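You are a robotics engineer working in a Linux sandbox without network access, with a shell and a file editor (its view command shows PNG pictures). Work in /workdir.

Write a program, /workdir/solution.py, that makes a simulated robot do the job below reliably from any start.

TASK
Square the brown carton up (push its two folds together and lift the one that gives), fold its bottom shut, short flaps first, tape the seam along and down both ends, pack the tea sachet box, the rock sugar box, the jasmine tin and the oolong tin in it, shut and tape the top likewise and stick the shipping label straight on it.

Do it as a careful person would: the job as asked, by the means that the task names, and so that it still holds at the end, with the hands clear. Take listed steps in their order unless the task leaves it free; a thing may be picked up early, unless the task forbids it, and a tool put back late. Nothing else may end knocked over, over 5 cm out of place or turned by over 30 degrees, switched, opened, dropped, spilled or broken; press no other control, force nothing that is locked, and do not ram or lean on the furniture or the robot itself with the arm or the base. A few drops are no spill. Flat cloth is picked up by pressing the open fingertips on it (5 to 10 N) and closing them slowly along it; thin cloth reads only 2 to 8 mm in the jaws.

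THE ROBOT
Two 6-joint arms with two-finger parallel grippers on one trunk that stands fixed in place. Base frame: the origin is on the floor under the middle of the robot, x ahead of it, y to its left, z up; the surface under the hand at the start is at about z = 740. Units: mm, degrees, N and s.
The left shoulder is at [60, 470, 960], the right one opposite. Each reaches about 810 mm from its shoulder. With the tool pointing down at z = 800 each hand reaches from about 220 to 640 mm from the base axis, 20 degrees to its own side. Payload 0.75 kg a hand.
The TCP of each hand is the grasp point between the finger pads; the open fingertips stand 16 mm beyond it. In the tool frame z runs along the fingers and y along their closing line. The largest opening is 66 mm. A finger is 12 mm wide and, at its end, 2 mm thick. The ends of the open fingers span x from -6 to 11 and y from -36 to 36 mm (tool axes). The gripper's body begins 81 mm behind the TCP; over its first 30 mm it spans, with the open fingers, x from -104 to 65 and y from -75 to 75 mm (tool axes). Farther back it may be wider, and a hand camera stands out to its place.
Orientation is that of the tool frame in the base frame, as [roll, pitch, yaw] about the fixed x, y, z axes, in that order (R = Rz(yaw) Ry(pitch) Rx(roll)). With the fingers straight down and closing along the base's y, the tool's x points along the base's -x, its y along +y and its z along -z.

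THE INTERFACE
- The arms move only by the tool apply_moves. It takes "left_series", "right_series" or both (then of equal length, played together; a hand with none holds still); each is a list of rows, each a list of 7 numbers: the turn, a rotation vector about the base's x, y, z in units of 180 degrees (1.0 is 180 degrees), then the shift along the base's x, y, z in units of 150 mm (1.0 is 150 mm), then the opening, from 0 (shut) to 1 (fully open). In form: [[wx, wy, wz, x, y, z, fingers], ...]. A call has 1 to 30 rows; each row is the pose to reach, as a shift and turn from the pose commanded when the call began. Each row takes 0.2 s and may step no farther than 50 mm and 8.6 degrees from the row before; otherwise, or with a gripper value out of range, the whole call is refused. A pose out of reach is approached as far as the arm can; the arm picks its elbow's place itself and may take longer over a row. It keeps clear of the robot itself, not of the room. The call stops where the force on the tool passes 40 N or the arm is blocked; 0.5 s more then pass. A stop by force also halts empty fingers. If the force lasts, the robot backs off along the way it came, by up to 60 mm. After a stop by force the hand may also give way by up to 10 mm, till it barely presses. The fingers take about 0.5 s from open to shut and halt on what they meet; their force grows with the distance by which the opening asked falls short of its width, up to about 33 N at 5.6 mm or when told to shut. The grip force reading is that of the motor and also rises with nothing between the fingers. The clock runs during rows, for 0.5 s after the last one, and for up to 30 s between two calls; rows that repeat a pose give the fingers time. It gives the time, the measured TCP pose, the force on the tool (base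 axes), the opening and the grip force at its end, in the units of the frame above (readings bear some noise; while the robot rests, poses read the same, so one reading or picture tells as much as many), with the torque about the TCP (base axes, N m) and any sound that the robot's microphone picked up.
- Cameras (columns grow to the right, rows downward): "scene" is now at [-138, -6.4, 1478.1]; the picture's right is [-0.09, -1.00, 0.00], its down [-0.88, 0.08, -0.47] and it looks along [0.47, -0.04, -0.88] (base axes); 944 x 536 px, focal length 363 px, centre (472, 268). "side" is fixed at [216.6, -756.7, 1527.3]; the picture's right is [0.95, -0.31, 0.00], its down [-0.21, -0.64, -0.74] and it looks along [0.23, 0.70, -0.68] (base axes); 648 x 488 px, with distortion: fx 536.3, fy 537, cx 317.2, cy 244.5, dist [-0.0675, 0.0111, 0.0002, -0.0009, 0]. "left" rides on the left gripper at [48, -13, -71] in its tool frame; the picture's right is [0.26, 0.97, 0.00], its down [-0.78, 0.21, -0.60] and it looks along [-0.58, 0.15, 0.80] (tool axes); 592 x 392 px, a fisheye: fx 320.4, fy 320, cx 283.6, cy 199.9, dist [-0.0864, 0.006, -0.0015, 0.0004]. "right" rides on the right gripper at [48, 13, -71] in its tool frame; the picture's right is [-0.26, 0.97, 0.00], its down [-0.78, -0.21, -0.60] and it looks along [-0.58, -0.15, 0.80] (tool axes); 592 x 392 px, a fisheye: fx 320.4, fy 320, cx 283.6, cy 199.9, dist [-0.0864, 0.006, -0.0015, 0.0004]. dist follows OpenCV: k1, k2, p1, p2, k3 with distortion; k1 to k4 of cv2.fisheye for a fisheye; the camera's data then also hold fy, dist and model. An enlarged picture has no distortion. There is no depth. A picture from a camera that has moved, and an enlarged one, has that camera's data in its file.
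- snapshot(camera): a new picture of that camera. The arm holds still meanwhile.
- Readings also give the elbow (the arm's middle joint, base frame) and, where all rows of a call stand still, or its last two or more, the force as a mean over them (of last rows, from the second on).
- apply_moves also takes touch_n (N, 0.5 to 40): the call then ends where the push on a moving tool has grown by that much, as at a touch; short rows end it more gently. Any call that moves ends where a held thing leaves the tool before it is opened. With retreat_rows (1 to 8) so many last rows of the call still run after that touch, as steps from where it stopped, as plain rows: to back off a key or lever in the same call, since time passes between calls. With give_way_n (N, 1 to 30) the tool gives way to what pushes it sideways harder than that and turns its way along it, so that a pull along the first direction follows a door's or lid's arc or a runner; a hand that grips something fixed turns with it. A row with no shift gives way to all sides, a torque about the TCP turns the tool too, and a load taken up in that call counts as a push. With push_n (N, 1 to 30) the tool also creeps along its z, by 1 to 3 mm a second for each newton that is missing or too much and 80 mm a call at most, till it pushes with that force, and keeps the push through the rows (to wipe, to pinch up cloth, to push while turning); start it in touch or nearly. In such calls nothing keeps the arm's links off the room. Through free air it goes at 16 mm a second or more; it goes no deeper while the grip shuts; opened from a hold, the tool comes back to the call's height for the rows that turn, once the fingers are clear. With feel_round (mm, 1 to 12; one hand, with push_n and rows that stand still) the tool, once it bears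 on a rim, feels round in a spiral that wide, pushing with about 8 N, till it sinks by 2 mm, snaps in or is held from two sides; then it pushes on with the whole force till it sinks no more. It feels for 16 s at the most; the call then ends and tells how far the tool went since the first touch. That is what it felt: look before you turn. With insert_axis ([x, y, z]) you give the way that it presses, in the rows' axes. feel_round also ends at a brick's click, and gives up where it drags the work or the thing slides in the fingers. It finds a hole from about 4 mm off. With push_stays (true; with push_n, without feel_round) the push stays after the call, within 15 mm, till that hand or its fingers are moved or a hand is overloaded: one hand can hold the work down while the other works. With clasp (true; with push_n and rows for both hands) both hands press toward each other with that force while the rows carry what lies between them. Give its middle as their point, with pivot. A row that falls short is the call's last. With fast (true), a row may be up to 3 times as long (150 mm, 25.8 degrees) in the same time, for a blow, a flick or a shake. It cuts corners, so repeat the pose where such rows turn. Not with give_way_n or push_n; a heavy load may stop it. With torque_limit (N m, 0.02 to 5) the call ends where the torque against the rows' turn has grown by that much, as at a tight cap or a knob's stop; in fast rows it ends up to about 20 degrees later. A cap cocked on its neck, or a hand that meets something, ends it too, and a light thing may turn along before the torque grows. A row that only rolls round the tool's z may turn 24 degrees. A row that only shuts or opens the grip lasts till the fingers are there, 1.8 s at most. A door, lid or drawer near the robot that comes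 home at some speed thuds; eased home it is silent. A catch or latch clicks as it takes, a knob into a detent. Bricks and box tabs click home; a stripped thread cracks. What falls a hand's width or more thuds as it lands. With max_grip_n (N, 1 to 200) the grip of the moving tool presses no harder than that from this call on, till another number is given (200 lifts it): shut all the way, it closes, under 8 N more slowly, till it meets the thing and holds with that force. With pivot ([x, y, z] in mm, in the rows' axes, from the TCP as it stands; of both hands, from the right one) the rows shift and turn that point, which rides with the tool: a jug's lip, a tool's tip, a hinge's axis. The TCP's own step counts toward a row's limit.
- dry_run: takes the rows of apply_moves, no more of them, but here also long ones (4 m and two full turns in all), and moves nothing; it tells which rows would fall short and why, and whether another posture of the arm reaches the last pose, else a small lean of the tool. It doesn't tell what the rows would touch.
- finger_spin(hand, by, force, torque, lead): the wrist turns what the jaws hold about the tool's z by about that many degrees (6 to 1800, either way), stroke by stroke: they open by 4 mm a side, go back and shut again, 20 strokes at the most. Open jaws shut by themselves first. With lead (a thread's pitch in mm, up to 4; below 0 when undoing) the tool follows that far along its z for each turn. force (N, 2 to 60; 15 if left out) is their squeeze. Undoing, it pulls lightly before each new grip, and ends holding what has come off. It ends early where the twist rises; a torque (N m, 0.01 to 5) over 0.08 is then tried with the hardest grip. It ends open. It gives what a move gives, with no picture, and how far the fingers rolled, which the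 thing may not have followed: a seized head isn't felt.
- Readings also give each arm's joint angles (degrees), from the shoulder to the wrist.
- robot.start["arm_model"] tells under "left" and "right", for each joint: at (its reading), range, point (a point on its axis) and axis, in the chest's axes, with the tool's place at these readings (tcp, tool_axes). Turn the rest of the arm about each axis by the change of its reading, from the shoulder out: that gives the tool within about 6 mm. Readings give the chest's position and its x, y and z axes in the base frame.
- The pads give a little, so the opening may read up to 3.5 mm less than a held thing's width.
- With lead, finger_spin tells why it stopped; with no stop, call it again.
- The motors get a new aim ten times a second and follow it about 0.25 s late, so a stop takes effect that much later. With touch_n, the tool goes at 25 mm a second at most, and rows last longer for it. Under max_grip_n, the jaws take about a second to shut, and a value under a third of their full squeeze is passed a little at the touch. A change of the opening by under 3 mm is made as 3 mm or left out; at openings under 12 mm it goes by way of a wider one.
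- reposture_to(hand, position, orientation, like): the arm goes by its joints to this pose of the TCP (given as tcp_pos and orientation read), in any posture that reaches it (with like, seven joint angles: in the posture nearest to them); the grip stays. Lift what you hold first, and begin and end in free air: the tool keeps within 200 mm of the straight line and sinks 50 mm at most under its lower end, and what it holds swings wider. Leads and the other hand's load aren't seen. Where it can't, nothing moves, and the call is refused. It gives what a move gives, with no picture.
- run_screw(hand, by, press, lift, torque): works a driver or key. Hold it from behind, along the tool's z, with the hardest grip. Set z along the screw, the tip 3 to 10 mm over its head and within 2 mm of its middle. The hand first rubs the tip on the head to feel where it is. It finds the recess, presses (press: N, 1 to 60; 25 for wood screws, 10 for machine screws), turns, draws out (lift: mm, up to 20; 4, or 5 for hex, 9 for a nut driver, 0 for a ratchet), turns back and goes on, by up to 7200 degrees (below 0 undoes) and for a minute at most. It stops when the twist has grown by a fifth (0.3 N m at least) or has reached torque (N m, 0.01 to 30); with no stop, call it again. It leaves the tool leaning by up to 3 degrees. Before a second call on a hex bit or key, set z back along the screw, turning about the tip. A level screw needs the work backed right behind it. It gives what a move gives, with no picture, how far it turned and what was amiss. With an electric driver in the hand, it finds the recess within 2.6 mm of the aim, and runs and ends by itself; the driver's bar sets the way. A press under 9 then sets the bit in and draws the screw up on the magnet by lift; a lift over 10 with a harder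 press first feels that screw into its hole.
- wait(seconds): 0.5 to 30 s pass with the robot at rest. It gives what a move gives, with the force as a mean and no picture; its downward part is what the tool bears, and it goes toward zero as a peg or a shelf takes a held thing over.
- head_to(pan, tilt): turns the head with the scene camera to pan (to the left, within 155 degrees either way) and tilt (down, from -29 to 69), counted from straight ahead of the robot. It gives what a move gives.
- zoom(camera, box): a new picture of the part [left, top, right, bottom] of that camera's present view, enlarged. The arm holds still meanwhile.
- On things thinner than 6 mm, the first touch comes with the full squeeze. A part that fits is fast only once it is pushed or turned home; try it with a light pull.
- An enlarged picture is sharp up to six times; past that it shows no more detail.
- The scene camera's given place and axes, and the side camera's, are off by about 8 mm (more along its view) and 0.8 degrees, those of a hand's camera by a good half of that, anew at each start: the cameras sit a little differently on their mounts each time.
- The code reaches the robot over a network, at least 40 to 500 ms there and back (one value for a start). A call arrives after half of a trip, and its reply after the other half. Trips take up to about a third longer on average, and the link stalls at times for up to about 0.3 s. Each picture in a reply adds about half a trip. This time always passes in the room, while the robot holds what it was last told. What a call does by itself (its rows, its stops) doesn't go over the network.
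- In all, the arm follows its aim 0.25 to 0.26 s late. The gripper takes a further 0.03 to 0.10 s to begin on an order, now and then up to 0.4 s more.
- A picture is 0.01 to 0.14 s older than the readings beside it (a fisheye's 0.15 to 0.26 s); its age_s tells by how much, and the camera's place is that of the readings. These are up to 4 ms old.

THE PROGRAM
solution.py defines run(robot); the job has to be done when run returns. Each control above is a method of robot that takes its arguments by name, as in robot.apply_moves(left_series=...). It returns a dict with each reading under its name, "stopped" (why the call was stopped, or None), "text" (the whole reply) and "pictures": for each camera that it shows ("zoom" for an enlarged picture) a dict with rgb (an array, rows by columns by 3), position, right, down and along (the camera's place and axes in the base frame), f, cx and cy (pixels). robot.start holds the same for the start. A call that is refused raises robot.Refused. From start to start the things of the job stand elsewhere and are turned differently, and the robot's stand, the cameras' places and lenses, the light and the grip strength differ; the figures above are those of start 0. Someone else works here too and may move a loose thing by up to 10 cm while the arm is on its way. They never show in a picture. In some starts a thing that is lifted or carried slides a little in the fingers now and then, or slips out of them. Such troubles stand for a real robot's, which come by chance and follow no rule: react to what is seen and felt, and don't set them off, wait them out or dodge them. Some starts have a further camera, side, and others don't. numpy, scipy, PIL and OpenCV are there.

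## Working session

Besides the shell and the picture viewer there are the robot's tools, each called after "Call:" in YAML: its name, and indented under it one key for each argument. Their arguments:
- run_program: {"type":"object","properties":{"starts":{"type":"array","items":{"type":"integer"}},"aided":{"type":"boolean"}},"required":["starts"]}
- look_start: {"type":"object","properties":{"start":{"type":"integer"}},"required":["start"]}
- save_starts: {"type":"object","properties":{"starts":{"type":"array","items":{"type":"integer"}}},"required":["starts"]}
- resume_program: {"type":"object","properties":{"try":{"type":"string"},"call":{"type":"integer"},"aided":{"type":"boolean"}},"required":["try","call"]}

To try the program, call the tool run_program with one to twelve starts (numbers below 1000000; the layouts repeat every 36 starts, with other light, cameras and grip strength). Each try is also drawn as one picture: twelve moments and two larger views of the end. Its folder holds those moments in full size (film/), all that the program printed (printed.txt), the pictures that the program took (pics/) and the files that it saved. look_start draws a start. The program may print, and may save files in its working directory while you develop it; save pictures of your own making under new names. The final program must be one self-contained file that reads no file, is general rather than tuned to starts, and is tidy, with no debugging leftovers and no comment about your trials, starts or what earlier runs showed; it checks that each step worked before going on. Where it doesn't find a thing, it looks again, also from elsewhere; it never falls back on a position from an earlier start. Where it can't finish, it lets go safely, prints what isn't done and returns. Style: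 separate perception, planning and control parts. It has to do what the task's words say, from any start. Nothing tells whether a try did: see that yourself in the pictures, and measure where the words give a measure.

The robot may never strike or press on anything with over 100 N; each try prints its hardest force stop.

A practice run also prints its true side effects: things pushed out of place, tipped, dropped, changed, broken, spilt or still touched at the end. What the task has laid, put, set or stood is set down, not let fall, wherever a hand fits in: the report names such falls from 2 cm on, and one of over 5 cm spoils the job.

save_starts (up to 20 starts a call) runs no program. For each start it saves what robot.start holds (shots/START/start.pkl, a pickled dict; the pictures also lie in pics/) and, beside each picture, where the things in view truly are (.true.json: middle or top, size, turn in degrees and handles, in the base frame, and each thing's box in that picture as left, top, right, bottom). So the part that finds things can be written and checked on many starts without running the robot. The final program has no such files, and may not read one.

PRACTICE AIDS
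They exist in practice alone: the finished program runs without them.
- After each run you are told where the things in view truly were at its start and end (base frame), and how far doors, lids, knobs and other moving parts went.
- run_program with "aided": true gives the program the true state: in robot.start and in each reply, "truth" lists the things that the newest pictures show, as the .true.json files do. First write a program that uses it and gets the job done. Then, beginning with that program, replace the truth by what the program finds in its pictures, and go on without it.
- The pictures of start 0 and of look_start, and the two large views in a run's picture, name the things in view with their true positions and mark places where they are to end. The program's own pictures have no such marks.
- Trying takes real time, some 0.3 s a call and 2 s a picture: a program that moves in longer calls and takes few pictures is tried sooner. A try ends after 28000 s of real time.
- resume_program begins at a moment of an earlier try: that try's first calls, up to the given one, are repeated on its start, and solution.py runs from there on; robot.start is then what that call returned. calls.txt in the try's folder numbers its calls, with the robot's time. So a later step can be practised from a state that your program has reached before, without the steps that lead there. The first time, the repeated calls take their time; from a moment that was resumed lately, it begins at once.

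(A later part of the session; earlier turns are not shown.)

```bash
cd /workdir && cat src/e_seek.py src/f_room.py src/z_dev.py exp/k1.py tmp/ds.py tmp/t4.py
```

```text
# ======================================================================================
# Perception: finding the things
# ======================================================================================

FREE = 60, 60, 40  # the spread of a position and a heading that are hardly known


def sound(found, length):
    return found is not None and found.share > 0.45 and found.length > length


def find_table(picture):
    """The outline of the table's top."""
    x, y = np.mgrid[200:900:10, -1000:800:10]
    white = picture.sample(np.stack([x, y, np.full(x.shape, TABLE)], axis=-1), 'white')[0] > 0.5
    labels = ndimage.label(ndimage.binary_opening(white, iterations=2))[0]
    top = labels == np.bincount(labels[labels > 0]).argmax()
    return cv2.convexHull(np.column_stack([x[top], y[top]]).astype(np.float32))


def find_leaflet(cloud):
    """The leaflet and the room behind it, from the landmarks that lie in one steep plane."""
    points = cloud[(np.abs(cloud - vec(700, 0, 900)) < vec(250, 600, 110)).all(axis=1)]
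    if len(points) < 40:
        return None
    chance, face = np.random.default_rng(0), points[:0]
    for a, b, c in chance.choice(points, (200, 3)):
        normal = unit(np.cross(b - a, c - a) + 1e-9)
        near = points[np.abs((points - a) @ normal) < 5]
        face = near if len(near) > len(face) and abs(normal[0]) > 0.6 else face
    if len(face) < 30:
        return None
    middle = face.mean(axis=0)
    normal = np.linalg.svd(face - middle, full_matrices=False)[2][2]
    R = frame(-normal * np.sign(normal[0]), Z)
    sides = np.percentile((face - middle) @ R[:, 1], (1, 99))
    middle += R[:, 1] * sides.mean() + R[:, 0] * (TABLE + 133 - middle[2]) / R[2, 0] - R[:, 2] * 60
    return Block(middle, R, vec(145, max(430 - np.ptp(sides) / 2, 215), 60))


def find_good(kind, pictures, spots, floor, screens, guess=None):
    """One of the goods, near its guessed place or else at one of the spots; floor(point) is what it may rest on."""
    def tried(attitude, spot, yaws):
        def shape(values):
            return [resting(kind, attitude, *values)]
        starts = [(*spot[:2], yaw, floor(spot)) for yaw in yaws]
        found = best_fit(shape, starts, (*FREE, 1), pictures, 20, screens)
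        return found, shape(found.values)[0]

    if guess is not None:
        ahead = guess.R[:, np.abs(guess.R[2, :2]).argmin()]
        found, good = tried(rot(Z, -heading(ahead)) @ guess.R, guess.p, [heading(ahead)])
        if sound(found, 120) and found.share > 0.6:
            return good
    options = []
    for spot in spots:
        for rank, attitude in enumerate(attitudes(kind)):
            found, good = tried(attitude, spot, [0] if kind.round and not rank else range(0, 180, 30))
            options += [(merit(found) * (0.8 if rank else 1), good)] * sound(found, 70)
    return max(options, key=lambda option: option[0])[1] if options else None


def find_pose(parts, height, pictures, starts, length):
    """The pose of a thing of these parts that lies at this height."""
    found = best_fit(lambda values: placed(lying(*values, height), parts), starts, FREE, pictures)
    return lying(*found.values, height) if sound(found, length) else None


def around(spots, part, step=30):
    """Starts for a fit, with any heading, that put this part's middle at one of the spots."""
    return [(*(spot - rot(Z, yaw) @ part.p)[:2], yaw) for spot in spots for yaw in range(0, 360, step)]


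def find_tube(pictures, starts, loose=0.1):
    """The lying carton; loose is how uncertain its opening is."""
    found = best_fit(lambda values: Tube(*values).blocks(), starts, (*FREE, loose), pictures, 40)
    return Tube(*found.values) if sound(found, 400) else None


def flap_evidence(box, side, pictures, screens):
    """How well the outline of one flap matches the pictures."""
    blocks, total = box.blocks(), 0
    for picture in pictures:
        line = outline(blocks, picture.view.position, screens, only=4 + side)
        if line is not None and len(line.part):
            _, clear, in_view = edges_near(line, blocks, picture, 4)
            total += np.sum((clear - 0.45) * in_view * (line.own[:, 0] > -0.8))
    return total


def find_box(pictures, guess, loose, spots=(), screens=()):
    """The standing carton, near the guess or at one of the spots; loose is how uncertain each flap is."""
    def shape(values):
        return Box(*values, guess.rim).blocks()

    def flaps_sought(box):
        for side in np.flatnonzero(loose > 12):
            angles = np.arange(-2, 2.01, 7 / loose[side]) * loose[side] + guess.flaps[side]
            options = [box._replace(**{box._fields[3 + side]: angle}) for angle in angles if -100 < angle < 125]
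            box = max(options, key=lambda option: flap_evidence(option, side, pictures, screens)
                      - ((option.flaps[side] - guess.flaps[side]) / loose[side]) ** 2)
        return box

    loose = np.broadcast_to(vec(*np.atleast_1d(loose)), 4)
    starts = [guess[:-1]] + [(*spot[:2], guess.yaw + turn, *guess.flaps) for spot in spots for turn in range(-60, 91, 30)]
    found = best_fit(shape, starts, (*FREE, *np.minimum(loose, 12)), pictures, 30, screens)
    if loose.max() > 12:
        box = flaps_sought(Box(*found.values, guess.rim))
        found = fit(shape, box[:-1], (*FREE, *np.minimum(loose, 8)), pictures, (12, 8, 5, 4, 3), screens)
    return Box(*found.values, guess.rim) if sound(found, 350) else None


def find_gun_in_hand(pictures, tool, guess, screens):
    """The gun's pose in the axes of the tool that holds it."""
    def held(values):
        return Pose(turned_by(values[3:]) @ guess.p + values[:3], turned_by(values[3:]) @ guess.R)

    found = fit(lambda values: placed(tool.place(held(values)), GUN_PARTS), np.zeros(6), (8, 1, 8, 6, 9, 2),
                pictures, (24, 16, 10, 6, 4, 3), screens)
    return held(found.values) if sound(found, 200) else None


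# ======================================================================================
# Planning: free ways through the room
# ======================================================================================

# Balls (x, y, z, radius) that cover a finger, reckoned from its pad, and the rest of the left hand.
FINGER_BALLS = vec((0, 2, 11, 6), (0, 4, 1, 8), (-1, 6, -12, 11), (-2, 10, -30, 16), (-3, 15, -54, 21))
HAND_BALLS = vec(*[(-5, y, -91, 25) for y in (-58, -29, 0, 29, 58)], (-90, 0, -117, 34), (-50, 0, -115, 26),
                 (49, -13, -80, 20), (32, 0, -110, 20), (-6, 0, -135, 36), (-3, 0, -168, 36))
NO_BALLS = np.zeros((0, 4))
FURNITURE = [block((100, -900, 600), (1100, 900, TABLE)), block((-400, -700, 600), (PLATFORM_EDGE, 700, PLATFORM_TOP)),
             *[block(shoulder(hand) - vec(85, 85, 130), shoulder(hand) + vec(85, 85, 50), round=True) for hand in HANDS]]
JOINT_LEVERS = np.radians([500, 550, 450, 150, 220, 130])
PARKED = vec(0, -25, 112, 0, 90, 0)
MARGIN = 25


def arm_balls(hand, q, opening, load=NO_BALLS):
    """Balls that cover the forearm, the hand and what it holds."""
    points, _, p, R = arm_chain(hand, q)
    finger = FINGER_BALLS + vec(0, opening / 2, 0, 0)
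    own = np.vstack([finger, finger * vec(1, -1, 1, 1), HAND_BALLS * vec(1, OUTWARD[hand], 1, 1), load])
    own[:, :3] = p + own[:, :3] @ R.T
    return np.vstack([own, np.column_stack([np.linspace(points[2], points[3], 7), np.full(7, 40)])])


def cover(blocks):
    """Balls that cover these blocks."""
    balls = []
    for part in blocks:
        cell = np.clip(part.half.min(), 14, 24)
        counts = np.ceil(part.half / cell).astype(int)
        radius = 0.8 * np.linalg.norm(part.half / counts)
        balls += [(*(part.p + part.R @ (((2 * vec(*index) + 1) / counts - 1) * part.half)), radius)
                  for index in np.ndindex(*counts)]
    return vec(*balls)


class Space:
    """Where one arm can be: clear of these blocks and of the other arm's balls."""

    def __init__(self, hand, blocks, other=NO_BALLS, load=NO_BALLS):
        self.hand, self.blocks, self.other, self.load = hand, blocks, other, load

    def clearance(self, q, opening):
        balls = arm_balls(self.hand, q, opening, self.load)
        gaps = [(part.distance(balls[:, :3]) - balls[:, 3]).min() for part in self.blocks]
        apart = np.linalg.norm(balls[:, None, :3] - self.other[:, :3], axis=2) - balls[:, 3:] - self.other[:, 3]
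        return min(*gaps, apart.min(initial=np.inf))

    def route(self, start, end, opening):
        """Postures that lead from start to end; near these two, the way may be as narrow as it is there."""
        ends = [(q, self.clearance(q, opening) - 2) for q in (start, end)]

        def free(q):
            needed = min(MARGIN, *[gap + 0.1 * np.abs(q - at) @ JOINT_LEVERS for at, gap in ends])
            return self.clearance(q, opening) >= needed

        def advance(a, b):
            """How far the straight way from a to b is free."""
            for q in np.linspace(a, b, int(np.abs(b - a) @ JOINT_LEVERS / 22) + 2)[1:]:
                if not free(q):
                    break
                a = q
            return a

        def joined(a, b):
            return np.allclose(advance(a, b), b)

        chance = np.random.default_rng(0)
        trees, aim = ([[start]], [[end]]), start
        for turn in range(400):
            reached = []
            for tree in trees:
                branch = min(tree, key=lambda path: np.abs(path[-1] - aim) @ JOINT_LEVERS)
                tip = advance(branch[-1], aim)
                reached.append(branch + [tip])
                if abs(tip[4]) > STRAIGHT_WRIST:
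                    tree.append(reached[-1])
            if all(np.allclose(path[-1], aim) for path in reached):
                return shortened(reached[0][:-1] + reached[1][::-1], joined)
            aim = chance.dirichlet((1, 1, 0.6)) @ vec(start, end, PARKED)
            aim = np.clip(aim + chance.normal(size=6) * vec(8, 10, 10, 14, 14, 20) * (1 + turn / 60),
                          JOINT_LOW + 8, np.minimum(JOINT_HIGH - 8, vec(180, 180, 145, 180, 180, 180)))
            aim[4] = np.copysign(max(abs(aim[4]), STRAIGHT_WRIST + 4), aim[4])
        raise Unreachable(f'no free way for the {self.hand} arm')


def shortened(path, joined):
    short, index = [path[0]], 0
    while index < len(path) - 1:
        index = next(k for k in range(len(path) - 1, index, -1) if k == index + 1 or joined(path[index], path[k]))
        short.append(path[index])
    return short


def tracks(hand, goals):
    """The runs of postures in which the arm can follow these goals, each with the room that its joints keep."""
    first = goals[0]._replace(opening=goals[0].opening or 0)
    fine = [first] + cut({hand: first}, {hand: goals[1:]}, 20, 5)[hand]
    for q in postures(hand, first.p, first.R):
        run = []
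        for goal in fine:
            q = next_posture(hand, goal.p, goal.R, q)
            if q is None:
                break
            run.append(q)
        else:
            run = np.array(run)
            room = min((run - JOINT_LOW).min(), (JOINT_HIGH - run).min(), np.abs(run[:, 4]).min() / 2,
                       (run[:, 2].min() - 24) / 2, 150 - run[:, 2].max())
            yield list(zip(run, fine)), room


# ---------------------------------------------------------------- dev harness
import sys, pickle, glob, json, os
np.set_printoptions(precision=1, suppress=True, linewidth=200)
def iv(v): return '(' + ','.join('%.0f' % x for x in v) + ')'
class Spy:
    """wraps the robot: counts calls, keeps the truth"""
    def __init__(s, robot, n=0):
        s.r = robot; s.start = robot.start; s.Refused = robot.Refused; s.n = n; s.last = robot.start; s.truth = {}; s.fresh = set(); s.seen = set(); s.note(robot.start)
    def note(s, r):
        if 'truth' in r:
            s.fresh = {t['name'] for t in r['truth']}; s.truth.update({t['name']: t for t in r['truth']})
    def __getattr__(s, name):
        def f(**kw):
            r = getattr(s.r, name)(**kw); s.n += 1; s.last = r; s.note(r)
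            for l in r.get('text', '').split('\n'):
                if l.strip() and not 'joints allow' in l and not l.startswith(('time_s', 'left_', 'right_', 'chest', 'head pan', 'stopped in', 'truth')) and name in ('apply_moves', 'wait') and l[:40] not in s.seen: print('   !! [%d]' % s.n, l[:400]); s.seen.add(l[:40] if 'reach' not in l and 'ound' not in l and 'heard' not in l else '')
            if r.get('stopped'): print('   !! [%d] STOP' % s.n, str(r['stopped'])[:150])
            return r
        return f
SPY = None
def angs():
    T = SPY.truth
    s = ' '.join(sorted(''.join(w[0] for w in n.split()[2:]).upper() + ':%.0f' % t['now'] for n, t in T.items() if 'now' in t and n in SPY.fresh))
    if 'brown carton' in SPY.fresh: t = T['brown carton']; s += ' %s y%.0f t%.0f' % (iv(t['centre']), t['yaw'], t['tilt'])
    return s
TF = (0.7, vec(-3, 2, 0))
def tf(p): return rot(Z, TF[0]) @ vec(*p) + TF[1]
def cen(n): return tf(SPY.truth[('brown carton ' + n).strip()]['centre'])
def inject(m):
    c = Calibration(); c.errors = pickle.load(open('/workdir/runs/055_start31/cal.pkl', 'rb'))
    for h in HANDS:
        m[h].__dict__.setdefault('offsets', np.zeros(6)); m[h].calibrate(c.offsets(h))
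def rep(m, tag='', hands=HANDS, a=True):
    o = '[%d] %s' % (SPY.n, tag)
    for h in hands:
        k = m[h]; o += ' | %s p%s miss%s r%.0f F%s w%.0f' % (h[0], iv(k.p), iv(k.miss()), np.linalg.norm(turn_of(k.goal.R @ k.R.T)), iv(k.force), k.opening)
    global _A
    n = angs(); print(o + ('\n      ' + n if a and n != _A else '')); _A = n if a else _A
_A = ''
def savepic(name, p):
    cv2.imwrite(name + '.png', p['rgb'][..., ::-1])
    json.dump({k: (v.tolist() if hasattr(v, 'tolist') else v) for k, v in p.items() if k != 'rgb'}, open(name + '.json', 'w'))
_P = {}
def snap(cam, name=None):
    p = SPY.snapshot(camera=cam)['pictures'][cam]; _P[cam] = p
    if name: savepic(name, p)
    return p
def look(cam, P, half, name):
    pic = _P.get(cam) or snap(cam); d = P - pic['position']; z = d @ pic['along']
    c = vec(pic['cx'], pic['cy']) + pic['f'] * vec(d @ pic['right'], d @ pic['down']) / z; r = pic['f'] * half / z; H, W = pic['rgb'].shape[:2]
    p = SPY.zoom(camera=cam, box=[int(v) for v in (max(0, c[0] - r), max(0, c[1] - r), min(W, c[0] + r), min(H, c[1] + r))])['pictures']['zoom']
    savepic(name, p); return p
class _Pk(pickle.Pickler):
    def persistent_id(s, o):
        if isinstance(o, Spy): return ('spy',)
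        if isinstance(o, type) and globals().get(o.__name__) is o and o.__module__ == __name__: return ('cls', o.__name__)
    def reducer_override(s, o):
        c = type(o)
        if globals().get(c.__name__) is c and c.__module__ == __name__ and not isinstance(o, Spy):
            if isinstance(o, tuple): return c, tuple(o)
            return object.__new__, (c,), o.__dict__
        return NotImplemented
class _Up(pickle.Unpickler):
    def persistent_load(s, i): return SPY if i[0] == 'spy' else globals()[i[1]]
def keep(state, tag=''):
    _Pk(open('ck%d.pkl' % SPY.n, 'wb')).dump((state, SPY.truth)); print('== checkpoint %d %s' % (SPY.n, tag))
def begin(robot, src=None):
    global SPY
    sys.stdout = open('log.txt', 'w', buffering=1)
    SPY = Spy(robot, src[1] if src else 0)
    if src:
        fs = glob.glob('/workdir/runs/%03d_%s/ck%d.pkl' % (src[0], src[2] if len(src) > 2 else '*', src[1]))
        state, truth = _Up(open(fs[0], 'rb')).load(); truth.update(SPY.truth); SPY.truth = truth
        return state
MOCK = False
SURVEY = vec((10, -25, 130, 0, 35, -15), (65, -20, 130, -15, 30, -5), (30, -5, 115, -30, 30, -100), (60, 5, 80, -55, 75, -110),
             (70, 10, 125, -80, 50, 120), (55, 22, 105, -90, 45, 125), (45, 0, 105, 30, 25, 125), (20, -15, 120, 85, 35, 125))
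def run(robot):
    import time
    begin(robot); m = Motion(SPY); SPY.head_to(pan=0, tilt=52); cal = Calibration(); shots = []
    blocks = FURNITURE + [block((150, -700, 700), (800, 700, 830)), block((520, -400, 700), (900, 400, 1010))]
    def go(h, q):
        o = LEFT if h == RIGHT else RIGHT; t0 = time.time()
        path = Space(h, blocks, arm_balls(o, m[o].q, 66)).route(m[h].plan_q, q, 66); print(h, len(path), '%.2f' % (time.time() - t0)); m.follow(h, path)
    for h in HANDS: go(h, PARKED)
    shots.append(Shot(View(snap('scene', 'scene')), None, None))
    for n, P, half in (('zoom', vec(680, 0, 850), 200), ('zl', vec(450, 300, 760), 230), ('zc', vec(370, -40, 760), 220), ('zr', vec(480, -430, 760), 230)):
        shots.append(Shot(View(look('scene', P, half, n)), None, None))
    for h in HANDS:
        for k, q in enumerate(SURVEY):
            go(h, q); SPY.wait(seconds=0.5); shots.append(Shot(View(snap(h, '%s%02d' % (h, k))), h, m[h].q))
        go(h, PARKED)
    for s in shots: cal.add(s)
    print('doubt', cal.solve(), len(cal.pairs), cal.errors)
    pickle.dump((cal.errors, [(s.hand, s.q) for s in shots], SPY.truth), open('data.pkl', 'wb'))
import pickle, json, time, sys, glob
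for f in sorted(glob.glob('/workdir/src/[a-f]_*.py')): exec(compile(open(f).read(), f, 'exec'))
np.set_printoptions(precision=1, suppress=True, linewidth=220)
def iv(v): return '(' + ','.join('%.0f' % x for x in v) + ')'
def load(b):
    p=json.load(open(b+'.json')); p['rgb']=np.ascontiguousarray(cv2.imread(b+'.png')[...,::-1]); return View(p)
NAMES=['scene','zoom','zl','zc','zr']+['%s%02d'%(h,k) for h in HANDS for k in range(8)]
STARTS=[2,6,7,11,16,18,20,27,30,35]
def dataset(s):
    D='/workdir/runs/078_start%d/'%s; e,hq,truth=pickle.load(open(D+'data.pkl','rb')); c=Calibration(); c.errors=e
    shots={n:Shot(load(D+n),*a) for n,a in zip(NAMES,hq)}
    T={}
    for f in glob.glob(f'/workdir/shots/{s}/pics/*.true.json'):
        for t in json.load(open(f))['things']: T.setdefault(t['name'],t)
    T.update(truth)
    return c,shots,T
__name__='x'; exec(open('/workdir/tmp/t1.py').read())
for s in STARTS:
    c,shots,T=dataset(s); W=table_colour(c.corrected(shots['scene'])); P={n:Picture(c.corrected(shots[n]),W) for n in NAMES[:5]}; t0=time.time()
    S=P['scene']; tab=find_table(S); pics=[P['zl'],P['zc'],P['zr']]
    def spots(paint,h,least): return [p for p in S.patches(paint,h,least) if cv2.pointPolygonTest(tab,tuple(p[:2].astype(np.float32)),True)>-20]
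    o='%2d tab y %.0f..%.0f'%(s,tab[:,0,1].min(),tab[:,0,1].max())
    def err(p,yaw,t,per): return '%s%.0f'%(iv(p[:2]-t['centre'][:2]),wrap(yaw-t['yaw'],per))
    gun=find_pose(GUN_PARTS,769,pics,around(spots('orange',780,2500)[:2],GUN_PARTS[0]),250); o+=' gun'+err(gun.p,heading(gun.R[:,0]),T['red tape gun'],360)
    fe=find_pose(FEEDER_PARTS,740,pics,around(spots('dark',790,3000)[:3],FEEDER_PARTS[0]),400); o+=' fe'+err(fe.p,heading(fe.R[:,0])-90,T['shipping label'],360)
    tb=find_tube(pics,[(*v,2) for v in around(spots('card',745,20000)[:1],Pose(vec(0,-75,0),None))]); o+=' tube'+err(vec(*tb[:2]),tb.yaw-90,T['brown carton'],360)
    for n,k in GOODS.items():
        sp=[p for p in spots(k.paint,765,500) if min(b.distance(p) for b in placed(gun,GUN_PARTS))>25][:3]
        g=find_good(k,pics,sp,lambda p:740,()); o+=' %s%d'%(n[:3],len(sp))+(err(g.p,heading(g.R[:,0]),T[n],1 if k.round else 180)+('' if g.R[2,2]>.9 else 'TIP') if g else 'NONE')
    t1=time.time()
    for x in shots.values(): c.add(x)
    L=find_leaflet(c.cloud()); foot=L.p+L.R[:,2]*60; foot=foot-L.R[:,0]*133/L.R[2,0]
    print(o,'t%.1f'%(t1-t0),'\n      leaf foot',iv(foot),'lean %.0f yaw %.0f half %.0f'%(np.degrees(np.arcsin(L.R[2,2])),heading(-L.R[:,2]),L.half[1]),[T['leaflet'][k] for k in ('centre','yaw')] if 'leaflet' in T else '')
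```

```bash
cd /workdir && cat exp/lib1.py exp/lib2.py exp/lib3.py
```

```text
Pose = namedtuple('Pose', 'p R')
def clasp_goals(box, axis, half, spot, lean, cone=40, gap=0, force=0, opening=56):
    """axis, spot, lean in the carton's axes; axis points to the left hand"""
    out = {}
    for h in HANDS:
        n, r = box.R @ axis * OUTWARD[h], box.R @ lean
        R = frame(-(n * cos(cone) + r * sin(cone)), r)
        out[h] = Goal(box.p + box.R @ spot + n * (half + gap) - R @ HEEL, R, opening, -n * force, HEEL)
    return out
def ways(gs): return {h: [g[h] for g in gs] for h in HANDS}
def tween(a, b, n):
    v = turn_of(b.R @ a.R.T)
    return [Pose(a.p + (b.p - a.p) * f, turned_by(v * f) @ a.R) for f in np.arange(1, n + 1) / n]
def carry(m, box, axis, half, spot, lean, path, cone=40, F=8):
    def G(b, **kw): return clasp_goals(b, axis, half, spot, lean, cone, **kw)
    up = Pose(box.p + Z * 110, box.R); end = path[-1][-1]
    away = G(Pose(end.p + Z * 50, end.R), gap=50)
    m.swing(ways([G(up, gap=45), G(box, gap=30), G(box)] + [G(p) for P in path for p in P] + [away]))
    m.move(ways([G(box, gap=30)])); rep(m, 'pre')
    m.move(ways([G(box, gap=8)]), step=10)
    m.move(ways([G(box, gap=0), G(box, force=F)]), step=4, free=False); rep(m, 'clasp')
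    for P in path:
        m.move(ways([G(p, force=F) for p in P]), step=14, turn=4, free=False); rep(m, 'carry')
    m.move(ways([G(end, gap=0), G(end, gap=30)]), step=6); rep(m, 'let go')
    m.move(ways([away]))
def bottom_up(c, beta):
    t = vec(-cos(beta), sin(beta), 0)
    return Pose(at_height(c, TABLE + 126), frame(-Z, t))
def park(m):
    m.move({h: [Goal(vec(300, 360 * OUTWARD[h], 1020), DOWN)] for h in HANDS})
def show():
    for n, t in SPY.truth.items():
        if 'carton' in n and 'centre' in t and n in SPY.fresh and ('wall' in n or 'inside' in n or n == 'brown carton'): print('   ', n[13:], iv(t['centre']), iv(100 * vec(*t['axis'])) if 'axis' in t else '')
def pinch_goals(box, a=32, yp=0, d=28, opening=50, end=-1):
    return {h: Goal(box.p + box.R @ vec(110 * OUTWARD[h], yp, end * (125 - d)), box.R @ frame(-end * Z * cos(a) - Y * sin(a), -Y), opening) for h in HANDS}
def backed(gs, by): return {h: g._replace(p=g.p - g.R[:, 2] * by) for h, g in gs.items()}
def raised(gs, by): return {h: g._replace(p=g.p + Z * by) for h, g in gs.items()}
def pinch_carry(m, box, path, **kw):
    def G(b, o): return pinch_goals(b, opening=o, **kw)
    end = path[-1][-1]; pre = G(Pose(box.p - box.R[:, 2] * 68 + Z * 8, box.R), 50); away = raised(G(end, 40), 48)
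    m.move(ways([raised(pre, 130), raised(pre, 70)]))
    m.move(ways([pre])); rep(m, 'pre')
    m.move(ways([G(box, 50)]), step=12); rep(m, 'in')
    m.move(ways([G(box, 12), G(box, 0), G(box, 0)]), free=False); rep(m, 'pinch')
    for P in path:
        m.move(ways([G(p, 0) for p in P]), step=16, turn=4.5, free=False); rep(m, 'carry')
    m.move(ways([G(end, 15), G(end, 40), G(end, 40)]), free=False); rep(m, 'let go')
    m.move(ways([away]), step=14)

def rolled(a, b, h0, h1, n=10, clear=10):
    out = []
    for k, p in enumerate(tween(a, b, n)):
        th = 90 * (k + 1) / n
        out.append(Pose(at_height(p.p, TABLE + clear + h0 * cos(th) + h1 * sin(th)), p.R))
    return out

def tube():
    l, r = cen('left wall'), cen('right wall'); u = unit(flat(l - r))
    return Pose((l + r) / 2, frame(np.cross(u, Z), u))
def standing():
    """centre (at the table), long axis toward the left hand, cross axis toward the far side"""
    l, r = cen('left wall'), cen('right wall'); t = unit(flat(l - r)); t = t if t[1] > 0 else -t
    return at_height((l + r) / 2, 0), t, np.cross(t, Z)
def push_goal(tip, inward, tilt=20, opening=30, point=TIP, force=NO_FORCE):
    R = frame(inward * sin(tilt) - Z * cos(tilt), inward)
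    return Goal(tip - R @ point, R, opening, force, point)
def turn_box(m, h, c, t, c2, beta, H):
    t2 = vec(-cos(beta), sin(beta), 0); dy = wrap(heading(t2) - heading(t))
    def G(f, z, o):
        tt = rot(Z, dy * f) @ t; n = np.cross(tt, Z) * OUTWARD[h]
        return Goal(c + (c2 - c) * f + n * 76.5 + Z * (H + 52 + z), frame(-Z, tt * OUTWARD[h]), o)
    m.go(h, G(0, 70, 40)); m.go(h, G(0, 0, 40), step=12); m.go(h, G(0, 0, 12), G(0, 0, 0), G(0, 0, 0), free=False); rep(m, 'pinch', [h])
    m.go(h, *[G(f, 3, 0) for f in np.linspace(0, 1, 8)], G(1, 0, 0), step=12, turn=4, free=False); rep(m, 'turned', [h])
    m.go(h, G(1, 0, 30), G(1, 0, 30), G(1, 60, 30), step=12)
def side_goal(tip, inward, x, tilt=38, opening=6, force=NO_FORCE):
    R = frame(inward * sin(tilt) - Z * cos(tilt), x)
    return Goal(tip - R @ TIP, R, opening, force, TIP)
def short_goals(c, t, n, H, i, z, F=NO_FORCE, lean=25, out=10, side=28):
    gs = {}
    for h in HANDS:
        o = t * OUTWARD[h]; R = frame(-Z + n * np.tan(np.radians(lean)) - o * np.tan(np.radians(out)), -n)
        R = frame(R[:, 2], np.cross(t, R[:, 2]))
        gs[h] = Goal(c + o * (111 - i) + n * side + Z * (H + z) - R @ TIP, R, 6, o * F[0] + Z * F[2], TIP)
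    return gs

GUN = 'red tape gun'
GRIP = vec(-46, -17.8, -2)
def in_tool(p): return DOWN.T @ (vec(*p) - GRIP)
ROLLER = in_tool((141.5, -50.5, 0)); NOSE = in_tool((141.5, -50.5, -29))
def gun_axes(t, g):
    x = -(t * cos(g) + Z * sin(g)); z = np.cross(Z, t)
    return np.column_stack([x, np.cross(z, x), z]) @ DOWN
def gun_goal(P, t, g, force=NO_FORCE):
    R = gun_axes(t, g); return Goal(P - R @ ROLLER, R, 0, force, ROLLER)
def gun_state(m):
    t = SPY.truth[GUN]; k = m[RIGHT]
    return 'gun%s y%.0f t%.0f in tool %s roller%s %s' % (iv(t['centre']), t['yaw'], t['tilt'], iv(k.R.T @ (tf(t['centre']) - k.p)), iv(k.at(ROLLER)), [n for n in SPY.fresh if 'tape' in n and n != GUN])
def take_gun(m, t, g=75):
    T = SPY.truth[GUN]; Rg = rot(Z, T['yaw'] + TF[0]); c0 = tf(T['centre']); p = c0 + Rg @ GRIP; R = Rg @ DOWN
    m.go(RIGHT, Goal(p + Z * 200, R, 50), Goal(p + Z * 50, R, 50)); m.settle(RIGHT)
    m.go(RIGHT, Goal(p, R, 50), step=10); m.settle(RIGHT); m.go(RIGHT, Goal(p, R, 25), Goal(p, R, 0), Goal(p, R, 0), free=False); rep(m, 'gun shut', [RIGHT], 0)
    N0 = p + R @ NOSE; t0 = -Rg[:, 0]; v = turn_of(gun_axes(t0, g) @ R.T); P = []
    for f in np.linspace(0.1, 1, 10):
        Rf = turned_by(v * f) @ R; ti = np.degrees(np.arccos(-Rf[2, 2]))
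        N = N0 + t0 * 60 * min(1, f * 2.5) + Z * (12 * sin(ti) + max(0, ti - 66) * 2)
        P.append(Goal(N - Rf @ NOSE, Rf, 0))
    m.go(RIGHT, *P, step=15, free=False); m.shift(RIGHT, Z * 40); rep(m, 'gun up', [RIGHT], 0)
class Box(namedtuple('Box', 'centre along top')):
    @property
    def across(self):
        return np.cross(self.along, Z)
    def at(self, along, across=0, up=0):
        return at_height(self.centre, self.top + up) + self.along * along + self.across * across
    def loc(self, p): d = p - self.at(0); return vec(d @ self.along, d @ self.across, d[2])
def true_box(top):
    T = SPY.truth['brown carton']; t = toward(T['yaw'] + TF[0]); c = cen('') + np.cross(Z, t) * 76.75 * (1 if top < 880 else 1)
    if np.linalg.norm(flat(c - cen('back wall'))) > 100: c = cen('') - np.cross(Z, t) * 76.75
    return Box(flat(c), t if t[1] > 0 else -t, top)
GUN_GRASP = frame(-Z, X); GUN_GRIP = vec(-54, -17.8, -4)
def on_gun(*p): return GUN_GRASP.T @ (vec(*p) - GUN_GRIP)
ROLLER = on_gun(141.5, -50.5, 0); NOSE = on_gun(141.5, -50.5, -29)
def gun_axes(t, g):
    return frame(np.cross(Z, t), -(t * cos(g) + Z * sin(g))) @ GUN_GRASP
def gun_lifting(gun, lean, spin):
    ahead = gun.R[:, 0]; p = gun.p + gun.R @ GUN_GRIP; R = rot(ahead, lean) @ gun.R @ GUN_GRASP
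    nose = p + gun.R @ GUN_GRASP @ NOSE; turn = turn_of(gun_axes(rot(Z, spin) @ -ahead, 80) @ R.T)
    goals = [Goal(p, R, 0)]
    for f in np.linspace(0.1, 1, 10):
        Rf = turned_by(turn * f) @ R; tilt = np.degrees(np.arccos(-Rf[2, 2]))
        goals.append(Goal(nose - ahead * 100 * f + Z * (12 * sin(tilt) + max(0, tilt - 66) * 2) - Rf @ NOSE, Rf, 0))
    return goals + [goals[-1]._replace(p=goals[-1].p + Z * 60)]
def true_gun():
    T = SPY.truth[GUN]; return Pose(tf(T['centre']), rot(Z, T['yaw'] + TF[0]))
def roller_goal(b, s, z, g, F=NO_FORCE):
    R = gun_axes(b.along, g); return Goal(b.at(s, 0, z) - R @ ROLLER, R, 0, F, ROLLER)
def astride_goal(b, z, o, F, lean=15):
    R = frame(-(Z * cos(lean) + b.along * sin(lean)), b.along)
    return Goal(b.at(75, 0, z) - R @ TIP, R, o, -Z * F)
def long_goals(b, th, r=58, tilt=38, off=0):
    return {h: side_goal(b.at(0, OUTWARD[h] * (77 - r * sin(th) + off * cos(th)), -2 + r * cos(th) + off * sin(th)), -b.across * OUTWARD[h], b.along, tilt) for h in HANDS}
def S(m, b, tag):
    k = m[RIGHT]; print('[%d]' % SPY.n, tag, 'roller', iv(b.loc(k.at(ROLLER))), 'F', iv(vec(k.force @ b.along, k.force @ b.across, k.force[2])), 'w%.1f' % k.opening, 'gun', iv(k.R.T @ (tf(SPY.truth[GUN]['centre']) - k.p)) if GUN in SPY.fresh else '', 'y%.0f t%.0f' % (SPY.truth[GUN]['yaw'], SPY.truth[GUN]['tilt']), 'tool h%.0f e%.0f' % (heading(k.R[:, 2]), np.degrees(np.arcsin(k.R[2, 2]))), 'LF', iv(m[LEFT].force), angs()[-24:] if 'all' in str(tag) else '')
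def roll(m, b, s, z, g, F=NO_FORCE, step=6, tag=''):
    m.go(RIGHT, roller_goal(b, s, z, g, F), step=step, turn=4, free=False); m[RIGHT].learn_across(unit(F) if F.any() else NO_FORCE); S(m, b, '%d %d %d %s' % (s, z, g, tag))
def gun_now():
    """true pose of the gun, robot frame"""
    T = SPY.truth[GUN]; c = tf(T['centre']); d = unit(tf(T['handles'][0]) - c); R0 = SPY.hint
    def res(v):
        R = turned_by(v) @ R0; x = R[:, 0]
        return np.r_[(R @ unit(vec(-93.5, -17.8, 0)) - d) * 57 / 0.5, (np.degrees(np.arccos(R[2, 2])) - T['tilt']) / 0.35, wrap(heading(x) - T['yaw'] - TF[0]) * np.hypot(x[0], x[1]) / 0.35, v / 8]
    return Pose(c, turned_by(optimize.least_squares(res, np.zeros(3)).x) @ R0)
HELD = Pose(on_gun(0, 0, 0), GUN_GRASP.T)
def held_now(m):
    k = m[RIGHT]; SPY.hint = k.R @ HELD.R; g = gun_now(); return Pose(k.R.T @ (g.p - k.p), k.R.T @ g.R)
def roller_goal(b, s, z, g, F=NO_FORCE):
    R = frame(np.cross(Z, b.along), -(b.along * cos(g) + Z * sin(g))) @ HELD.R.T; pt = HELD.p + HELD.R @ vec(141.5, -50.5, 0)
    return Goal(b.at(s, 0, z) - R @ pt, R, 0, F, pt)
def S(m, b, tag):
    k = m[RIGHT]
    if MOCK: return
    h = held_now(m); g = gun_now(); B = np.column_stack([b.along, b.across, Z]); ax = B.T @ g.R[:, 2] * 57.3
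    print('[%d]' % SPY.n, tag, 'roller', iv(b.loc(g.p + g.R @ vec(141.5, -50.5, 0))), 'axis t%.0f z%.0f' % (ax[0], ax[2]), 'F', iv(B.T @ k.force), 'held', iv(h.p), iv(turn_of(GUN_GRASP @ h.R)), 'LF', iv(m[LEFT].force), '' if GUN in SPY.fresh else 'STALE', angs()[-24:] if 'all' in str(tag) else '')
CAM = {LEFT: (vec(48, -13, -71), vec(-.58, .15, .8), vec(.26, .97, 0)), RIGHT: (vec(48, 13, -71), vec(-.58, -.15, .8), vec(-.26, .97, 0))}
def cam_goal(h, eye, target, roll=0, opening=66):
    a = unit(target - eye); R = frame(a, rot(a, roll) @ np.cross(a, Z)) @ frame(CAM[h][1], CAM[h][2]).T
    return Goal(eye - R @ CAM[h][0], R, opening)
def gun_raising(gun, lean, spin):
    """poses of the gun from lying to upright"""
    ahead = gun.R[:, 0]; nose_at = vec(141.5, -50.5, -29); R = rot(ahead, lean) @ gun.R; nose = gun.p + gun.R @ nose_at
    up = rot(Z, spin) @ ahead; turn = turn_of(frame(np.cross(up, Z), up * cos(80) - Z * sin(80)) @ R.T); poses = []
    for f in np.linspace(0, 1, 11):
        Rf = turned_by(turn * f) @ R; tilt = np.degrees(np.arccos(Rf[2, 2]))
        poses.append(Pose(nose - ahead * 100 * f + Z * (12 * sin(tilt) + max(0, tilt - 66) * 2) - Rf @ nose_at, Rf))
    return poses + [poses[-1]._replace(p=poses[-1].p + Z * 60)]
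def holding(pose, held, opening=0):
    R = pose.R @ held.R.T; return Goal(pose.p - R @ held.p, R, opening)
def nudge_goals(b, gap=0, force=0, depth=25, tilt=3):
    gs = {}
    for h in HANDS:
        o = b.along * OUTWARD[h]; R = frame(-Z * cos(tilt) - o * sin(tilt), o)
        gs[h] = Goal(b.at(0, 0, -depth) + o * (113.5 + gap) - R @ TOE, R, 60, -o * force, TOE)
    return gs
def slide_box(m, b, b2):
    m.move(ways([raised(nudge_goals(b, 14), 60), raised(nudge_goals(b, 14), 45)])); m.move(ways([nudge_goals(b, 14)]), step=14)
    m.move(ways([nudge_goals(b, 0), nudge_goals(b, 0, 5)]), step=5, free=False); rep(m, 'clasp')
    d = wrap(heading(b2.along) - heading(b.along))
    P = [Box(b.centre + (b2.centre - b.centre) * f, rot(Z, d * f) @ b.along, b.top + 4) for f in np.linspace(0, 1, 9)] + [b2]
    m.move(ways([nudge_goals(p, 0, 5) for p in P]), step=14, turn=4, free=False); rep(m, 'slid')
    m.move(ways([nudge_goals(b2, 0), nudge_goals(b2, 25), raised(nudge_goals(b2, 35), 80)]), step=10)
def flip_goals(b, a, gap=0, force=0, lift=0):
    gs = {}
    for h in HANDS:
        o = b.along * OUTWARD[h]; R = frame(-o, rot(b.along, a) @ Z)
        gs[h] = Goal(at_height(b.centre, 830 + lift) + o * (113.5 + gap) - R @ TIP, R, 60, -o * force, TIP)
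    return gs
GOODS = {'tea sachet box': (55, 42), 'rock sugar box': (50, 36), 'jasmine tin': (55, 42), 'oolong tin': (55, 42)}
def leaning(x, lean): return frame(-Z * cos(lean) - x * sin(lean), x)
def item(name):
    T = SPY.truth[name]; return flat(tf(T['centre'])), toward(T['yaw'] + TF[0])
def pick(m, name, x, lean=0, h=LEFT):
    c, _ = item(name); p = at_height(c, TABLE + GOODS[name][1] - 4); R = leaning(x, lean)
    m.go(h, Goal(at_height(m[h].goal.p, max(m[h].goal.p[2], 880)), m[h].goal.R, 66), Goal(at_height(p, max(m[h].goal.p[2], 880)), R, 66), Goal(p + Z * 45, R, 66)); m.settle(h)
    m.go(h, Goal(p, R, 66), step=10); rep(m, 'at ' + name, [h], 0)
    m.go(h, Goal(p, R, 0), Goal(p, R, 0), free=False, max_grip_n=12); rep(m, 'shut', [h], 0)
def put(m, name, c, x, lean=0, floor=TABLE, via=850, h=LEFT, entry=None):
    p = at_height(c, floor + GOODS[name][1] - 4); R = leaning(x, lean); g = m[h].goal
    m.go(h, g._replace(p=at_height(g.p, via)), Goal(at_height(p if entry is None else entry, via), R, 0), *([] if entry is None else [Goal(p + Z * 115, R, 0)])); m.settle(h); m.go(h, Goal(p + Z * 50, R, 0))
    m.go(h, Goal(p + Z * 2, R, 0), step=10, free=False); rep(m, 'down', [h], 0)
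    w = GOODS[name][0] + 9; m.go(h, Goal(p + Z * 2, R, w), Goal(p + Z * 2, R, w), Goal(p + Z * 50, R, w), step=15, max_grip_n=200)
def nearest_way(x, to): return x if x @ to > 0 else -x
def flip(m, b, F=8):
    def G(a, gap=0, force=0, lift=0): return flip_goals(b, a, gap, force, lift)
    A = np.linspace(90, -90, 19); A = A if G(A[0])[LEFT].R[0, 0] > 0 else -A
    carry = [G(A[0], 0, F, 15)] + [G(a, 0, F, 15 + 55 * min(1, 2 * cos(a))) for a in A[1:]] + [G(A[-1], 0, F, 0)]
    return G, A, carry
def up_box():
    l, r = cen('left wall'), cen('right wall'); t = toward(SPY.truth['brown carton']['yaw'] + TF[0]); t = t if t[1] > 0 else -t
    c = cen(''); n = np.cross(t, Z); o = cen('back wall') - c
    return Box(flat(c) + n * 76.75 * np.sign(o @ n), t, 844)
def splay_goals(b, out, z, F=0):
    gs = {}
    for h in HANDS:
        o = b.across * OUTWARD[h]; R = frame(-Z, -o)
        gs[h] = Goal(b.at(15 * OUTWARD[h], out * OUTWARD[h], z) - R @ TOE, R, 66, NO_FORCE, TOE)
    return gs
def jgo(m, h, *goals): return m.swing({h: list(goals)})
def shove(m, b, sign, frm, to):
    def G(s, z, lean):
        zt = -Z + b.along * sign * np.tan(np.radians(lean)) + b.across * np.tan(np.radians(8))
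        R = frame(zt, -b.across); return Goal(at_height(b.at(s * sign), z) - R @ TIP, R, 6)
    m.go(LEFT, G(frm, 808, 0)); m.go(LEFT, G(frm, 770, 0), step=12, free=False); rep(m, 'behind', [LEFT], 0)
    m.go(LEFT, G(0, 768, 15), G(to, 768, 22), step=8, free=False); rep(m, 'shoved', [LEFT], 0)
    m.go(LEFT, G(to - 12, 772, 16), G(0, 810, 0), G(0, 860, 0), G(20 * sign, 935, 0))
def hold_goal(b, r, o, th=48):
    out = -b.across * sin(th) + Z * cos(th)
    z = -out * cos(35) + b.along * sin(35)
    return Goal(b.at(-85, -77) + out * 54 - z * (r - 54), frame(z, b.along), o)
def where(b):
    if not MOCK: print('   ', ' '.join('%s%s y%.0f t%d' % (n[:3], iv(b.loc(tf(SPY.truth[n]['centre']))), wrap(SPY.truth[n]['yaw'] - heading(b.along), 180), SPY.truth[n]['tilt']) for n in GOODS if n in SPY.fresh))
RAIL = vec(17, 0, -73)
def rail_goal(b, z, F=0, back=0, lean=57):
    R = frame(b.across * sin(lean) - Z * cos(lean), -Z)
    return Goal(b.at(0, -19, z) - R @ RAIL - R[:, 2] * back, R, 6, -Z * F, RAIL)
def flap_goal(b, h, th, off=4, r=58, tilt=50, skew=0, F=0):
    o = b.across * OUTWARD[h]; R = frame(rot(Z, skew) @ -o * sin(tilt) - Z * cos(tilt), b.along)
    return Goal(b.at(0, 0, -2 + r * cos(th) + off * sin(th)) + o * (77 - r * sin(th) + off * cos(th)) - R @ TIP, R, 6, -Z * F)
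def gun_raising(gun, lean, spin, drag=100):
    ahead = gun.R[:, 0]; nose_at = vec(141.5, -50.5, -29); R = rot(ahead, lean) @ gun.R; nose = gun.p + gun.R @ nose_at
    up = rot(Z, spin) @ ahead; turn = turn_of(frame(np.cross(up, Z), up * cos(80) - Z * sin(80)) @ R.T); poses = []
    for f in np.linspace(0, 1, 11):
        Rf = turned_by(turn * f) @ R; tilt = np.degrees(np.arccos(Rf[2, 2]))
        poses.append(Pose(nose - ahead * drag * f + Z * (12 * sin(tilt) + max(0, tilt - 66) * 2) - Rf @ nose_at, Rf))
    return poses + [poses[-1]._replace(p=poses[-1].p + Z * 60)]
def jmove(m, h, goal):
    q = min(postures(h, goal.p, goal.R), key=lambda q: q[4] * m[h].plan_q[4] < 0)
    n = int(np.abs(q - m[h].plan_q) @ vec(.35, .35, .3, .15, .2, .18)) + 1
    return m.go(h, *[Goal(*arm_chain(h, s)[2:], goal.opening, point=goal.point) for s in np.linspace(m[h].plan_q, q, n + 1)[1:]], step=40, turn=7.5)
```

```bash
cd /workdir && for f in f1 f3 f7 h2 h6; do echo "### $f"; cat exp/$f.py; done
```

```text
### f1
def press_goal(hand, tip, u, tilt, point=TOE, force=NO_FORCE):
    s = OUTWARD[hand]
    R = rot(np.cross(u, Z), -s * tilt) @ frame(-Z, s * u)
    return Goal(tip - R @ point, R, 6.6, force, point)
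def W(): return 180 - SPY.truth['brown carton back wall']['now']
def folds():
    c = vec(*SPY.truth['brown carton back wall']['pivot']); d = vec(*SPY.truth['brown carton left wall']['pivot']); u = unit(flat(d - c))
    return at_height(c + u * 370, TABLE), at_height(c, TABLE), u
def run(robot):
    begin(robot); m = Motion(SPY)
    SPY.head_to(pan=0, tilt=52); snap('scene')
    a, c, u = folds(); ends = {LEFT: a, RIGHT: c}
    m.move({h: [press_goal(h, ends[h] + u * OUTWARD[h] * 14 + Z * 40, u, 18)] for h in HANDS})
    m.move({h: [m.shifted(h, -Z * 25)] for h in HANDS}); rep(m, 'low')
    zt = {}
    for h in HANDS:
        m.feel(h, -Z, 25); zt[h] = m[h].at(TOE)[2]; rep(m, 'touch', [h], 0)
    print(zt)
    def dz(): return '%.1f %.1f' % tuple(m[h].at(TOE)[2] - zt[h] for h in HANDS)
    for hr in (6.5, 7.5, 5.5, 6.5):
        a, c, u = folds(); tip = {LEFT: at_height(a + u * 10, zt[LEFT]), RIGHT: at_height(c - u * 10, zt[RIGHT] + hr)}
        down = {LEFT: -Z * 4, RIGHT: NO_FORCE}
        m.move({h: [press_goal(h, tip[h] + Z * 12, u, 18)] for h in HANDS}); print('up', dz())
        m.move({h: [press_goal(h, tip[h], u, 18, force=down[h])] for h in HANDS}, step=4, free=False); print('level', dz())
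        for k in range(4):
            m.move({h: [m.shifted(h, -u * OUTWARD[h] * 4)] for h in HANDS}, free=False); print(' meet', dz(), '%.1f' % ((m[LEFT].at(TOE) - m[RIGHT].at(TOE)) @ u))
        tip = {h: tip[h] + u * (u @ (m[h].at(TOE) - tip[h])) for h in HANDS}
        for F in (10, 20, 28):
            m.move({h: [press_goal(h, tip[h], u, 18, force=-u * OUTWARD[h] * F + down[h])] for h in HANDS}, free=False); rep(m, '%d %s' % (F, dz()), a=0)
        B = tip[RIGHT] + u * 150
        def arc(th): return B + 150 * (-u * cos(th) + Z * sin(th))
        m.go(RIGHT, press_goal(RIGHT, arc(16), u, 18, force=u * 26), step=6, free=False); rep(m, 'lift', a=0); print(W(), (m[LEFT].at(TOE) - m[RIGHT].at(TOE)) @ u)
        if W() > 6: break
        m.move({RIGHT: [press_goal(RIGHT, arc(2), u, 18, force=u * 10)], LEFT: [m[LEFT].goal._replace(force=-u * 10)]}, step=8, free=False)
        m.move({h: [press_goal(h, tip[h] + u * OUTWARD[h] * 12 + Z * 3, u, 18)] for h in HANDS})
    else: return
    keep(m)
    H0 = m[LEFT].at(HEEL) + Z * 2
    for th, shift, tl, F in ((24, 0, 18, 20), (32, 10, 18, 13), (45, 30, 22, 10), (58, 50, 34, 9), (70, 55, 42, 7), (80, 55, 42, 6)):
        d = unit(u * 370 - (arc(th) - tip[RIGHT]))
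        m.move({LEFT: [press_goal(LEFT, H0 - u * (shift + 12 * (cos(18) - cos(tl))), u, tl, HEEL, -u * F * (d @ u) - Z)],
                RIGHT: [press_goal(RIGHT, arc(th) - u * shift, u, 18, force=d * F)]}, step=8, free=False); rep(m, '%d W%d' % (th, W()), a=0)
    m.go(RIGHT, press_goal(RIGHT, arc(90) - u * 55, u, 18, force=-Z * 11 + u * 2), step=8, free=False); rep(m, 90)
    m.go(LEFT, m.shifted(LEFT, u * 50 + Z * 5, force=NO_FORCE), step=6); m.shift(LEFT, Z * 150 + u * 20); rep(m, 'left off')
    if W() < 60: return
    for th in (105, 120, 135, 147):
        n = unit(B - arc(th))
        m.go(RIGHT, press_goal(RIGHT, arc(th) - u * 55, u, 18, force=n * 7 - Z * 4), step=8, free=False); rep(m, '%d W%d' % (th, W()), [RIGHT], 0)
    for th in (130, 115, 100, 85):
        m.go(RIGHT, press_goal(RIGHT, arc(th) - u * 55 + Z * (147 - th) * 0.15, u, 18), step=8, free=False); rep(m, '%d W%d' % (th, W()), [RIGHT], 0)
    m.shift(RIGHT, Z * 60); snap('scene', 's1'); rep(m, 'end'); keep(m)
### f3
def run(robot):
    m = begin(robot, (38, 77)); snap('scene')
    m.go(LEFT, m.shifted(LEFT, Z * 80), Goal(vec(300, 250, 1020), DOWN, 50))
    R = rot(X, 25) @ DOWN; R = frame(R[:, 2], -Y)
    m.go(RIGHT, Goal(vec(376, -290, 985), R, 60), Goal(vec(376, -275, 790), R, 60)); m.go(RIGHT, Goal(vec(376, -275, 770), R, 60), Goal(vec(376, -165, 770), R, 60), step=12)
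    m.go(RIGHT, Goal(vec(376, -200, 790), R, 60), Goal(vec(376, -220, 1000), R, 60)); snap('scene'); rep(m, 'shoved')
    box = tube()
    end = bottom_up(vec(290, 0, 0), 90)
    a = Pose(vec(377, -30, 830), box.R)
    pinch_carry(m, box, [[Pose(box.p + Z * 12, box.R), a], rolled(a, end, 78, 126), [Pose(end.p - Z * 1, end.R)]], a=44, yp=20, d=22)
    snap('side', 'a0'); m.move({h: [m.shifted(h, Y * OUTWARD[h] * 120)] for h in HANDS}); park(m); snap('scene', 'a1'); rep(m, 'parked'); show(); keep(m)
### f7
def run(robot):
    m = begin(robot, (49, 132)); snap('scene')
    c, t, n = standing(); H = 913
    def G(i, z, F=NO_FORCE): return short_goals(c, t, n, H, i, z, F, out=8)
    m.move(ways([G(10, 150), G(34, 40)])); rep(m, 'pre')
    for k in range(2):
        m.move(ways([G(36, 0), G(32, -25), G(24, -36), G(14, -38)]), step=8, free=False); rep(m, 'deep')
        m.move(ways([G(36, -20), G(40, 20)]), step=12); rep(m, 'up', ())
    m.move(ways([G(30, 130)])); snap('scene')
    c, t, n = standing(); H = 917
    def G(th, r=58, tilt=38, off=0): return {h: side_goal(c + n * OUTWARD[h] * (77 - r * sin(th) + off * cos(th)) + Z * (H + r * cos(th) + off * sin(th)), -n * OUTWARD[h], t, tilt) for h in HANDS}
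    m.move({h: [m.shifted(h, n * OUTWARD[h] * 90)] for h in HANDS})
    m.move(ways([raised(G(0, off=40), 50), G(0, off=25)])); rep(m, 'pre')
    for th in (15, 30, 45, 60, 75, 90, 100):
        m.move(ways([G(th, off=4)]), step=8, free=False); rep(m, '%d' % th)
        if np.linalg.norm(m[LEFT].miss() - m[RIGHT].miss()) > 40: return
    snap('side', 'a1'); keep(m)
### h2
def run(robot):
    global HELD
    m, gun = begin(robot, (59, 179)); snap('scene')
    b = true_box(919); t, n = b.along, b.across
    if not MOCK: HELD = held_now(m)
    roll(m, b, -135, -60, 140); roll(m, b, -127, -60, 140); roll(m, b, -125.5, -60, 140, t * 4)
    for z in (-50, -40, -20, -3): roll(m, b, -125.5, z, 140, t * 4)
    roll(m, b, -125, 10, 130); roll(m, b, -120, 19, 110); roll(m, b, -106, 18, 90)
    if not MOCK: HELD = held_now(m)
    roll(m, b, -106, 12, 90, -Z * 7)
    for s in (-90, -65, -40): roll(m, b, s, 12, 90, -Z * 8, 8)
    m.go(LEFT, m.shifted(LEFT, Z * 45, force=NO_FORCE), step=10)
    def hold(z, F=0): return side_goal(b.at(-10, 55, z), -n, t, 38, 6, -Z * F)
    m.go(LEFT, m.shifted(LEFT, n * 110 + Z * 10)); m.go(LEFT, hold(40)); m.go(LEFT, hold(2), hold(0, 12), step=8, free=False); rep(m, 'left holds', [LEFT])
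    for s in (-15, 15, 50, 80, 105): roll(m, b, s, 12, 70 if s < 100 else 65, -Z * 8, 8)
    snap('scene', 'a0'); keep((m, gun, b, HELD))
    roll(m, b, 114, 17, 55); roll(m, b, 130, 14, 42); roll(m, b, 131, 0, 32); roll(m, b, 125.5, -8, 30, -t * 3)
    for z in (-30, -55, -78): roll(m, b, 125.5, z, 30, -t * 3, tag='all')
    snap('scene', 'a1'); keep((m, gun, b, HELD))
    for g in (40, 48, 54, 60): roll(m, b, 125.5, -78, g, -t * 3, tag='all')
    snap('scene', 'a2'); keep((m, gun, b, HELD))
### h6
def run(robot):
    global HELD
    m, gun, b, HELD = begin(robot, (64, 204)); snap('scene'); t, n = b.along, b.across
    if not MOCK: HELD = held_now(m)
    m[RIGHT].trim = m[RIGHT].trim[0] + t * -8, m[RIGHT].trim[1]
    def go(s, z, g, F=NO_FORCE):
        m.go(RIGHT, roller_goal(b, s, z, g, F), step=6, turn=3, free=False); S(m, b, (s, z, g)); return 'snap' in SPY.last.get('text', '')
    roll(m, b, 116, 14, 50); roll(m, b, 128, 10, 35); roll(m, b, 129, 0, 15); roll(m, b, 125.5, -3, 10, -t * 6)
    for z in (-20, -40, -55): go(125.5, z, 10, -t * 6)
    look('scene', b.at(125, 0, 0), 70, 'a0')
    for g in (35, 50, 56, 62):
        if go(125.5, -55, g, -t * 5): break
    go(150, -45, 45); m.go(RIGHT, roller_goal(b, 170, 60, 60)); m.go(RIGHT, roller_goal(b, 100, 80, 70)._replace(p=roller_goal(b, 100, 80, 70).p - n * 170)); S(m, b, 'away')
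    m.go(LEFT, m.shifted(LEFT, Z * 80, force=NO_FORCE), step=10)
    snap('scene'); look('scene', b.at(113, 0, -30), 90, 'a1'); keep((m, gun, b, HELD))
    for e, r in [(e, r) for e in ((-180, 80, 90), (-165, 80, 110), (-150, 80, 120)) for r in range(0, 360, 20)]:
        g = cam_goal(LEFT, b.at(*e), b.at(-113, 0, -30), r)
        if m.reaches({LEFT: [g]}) and g.p[2] > 950: m.go(LEFT, g); SPY.wait(seconds=0.5); snap('left', 'a2'); print(e, r, g.p); break
```

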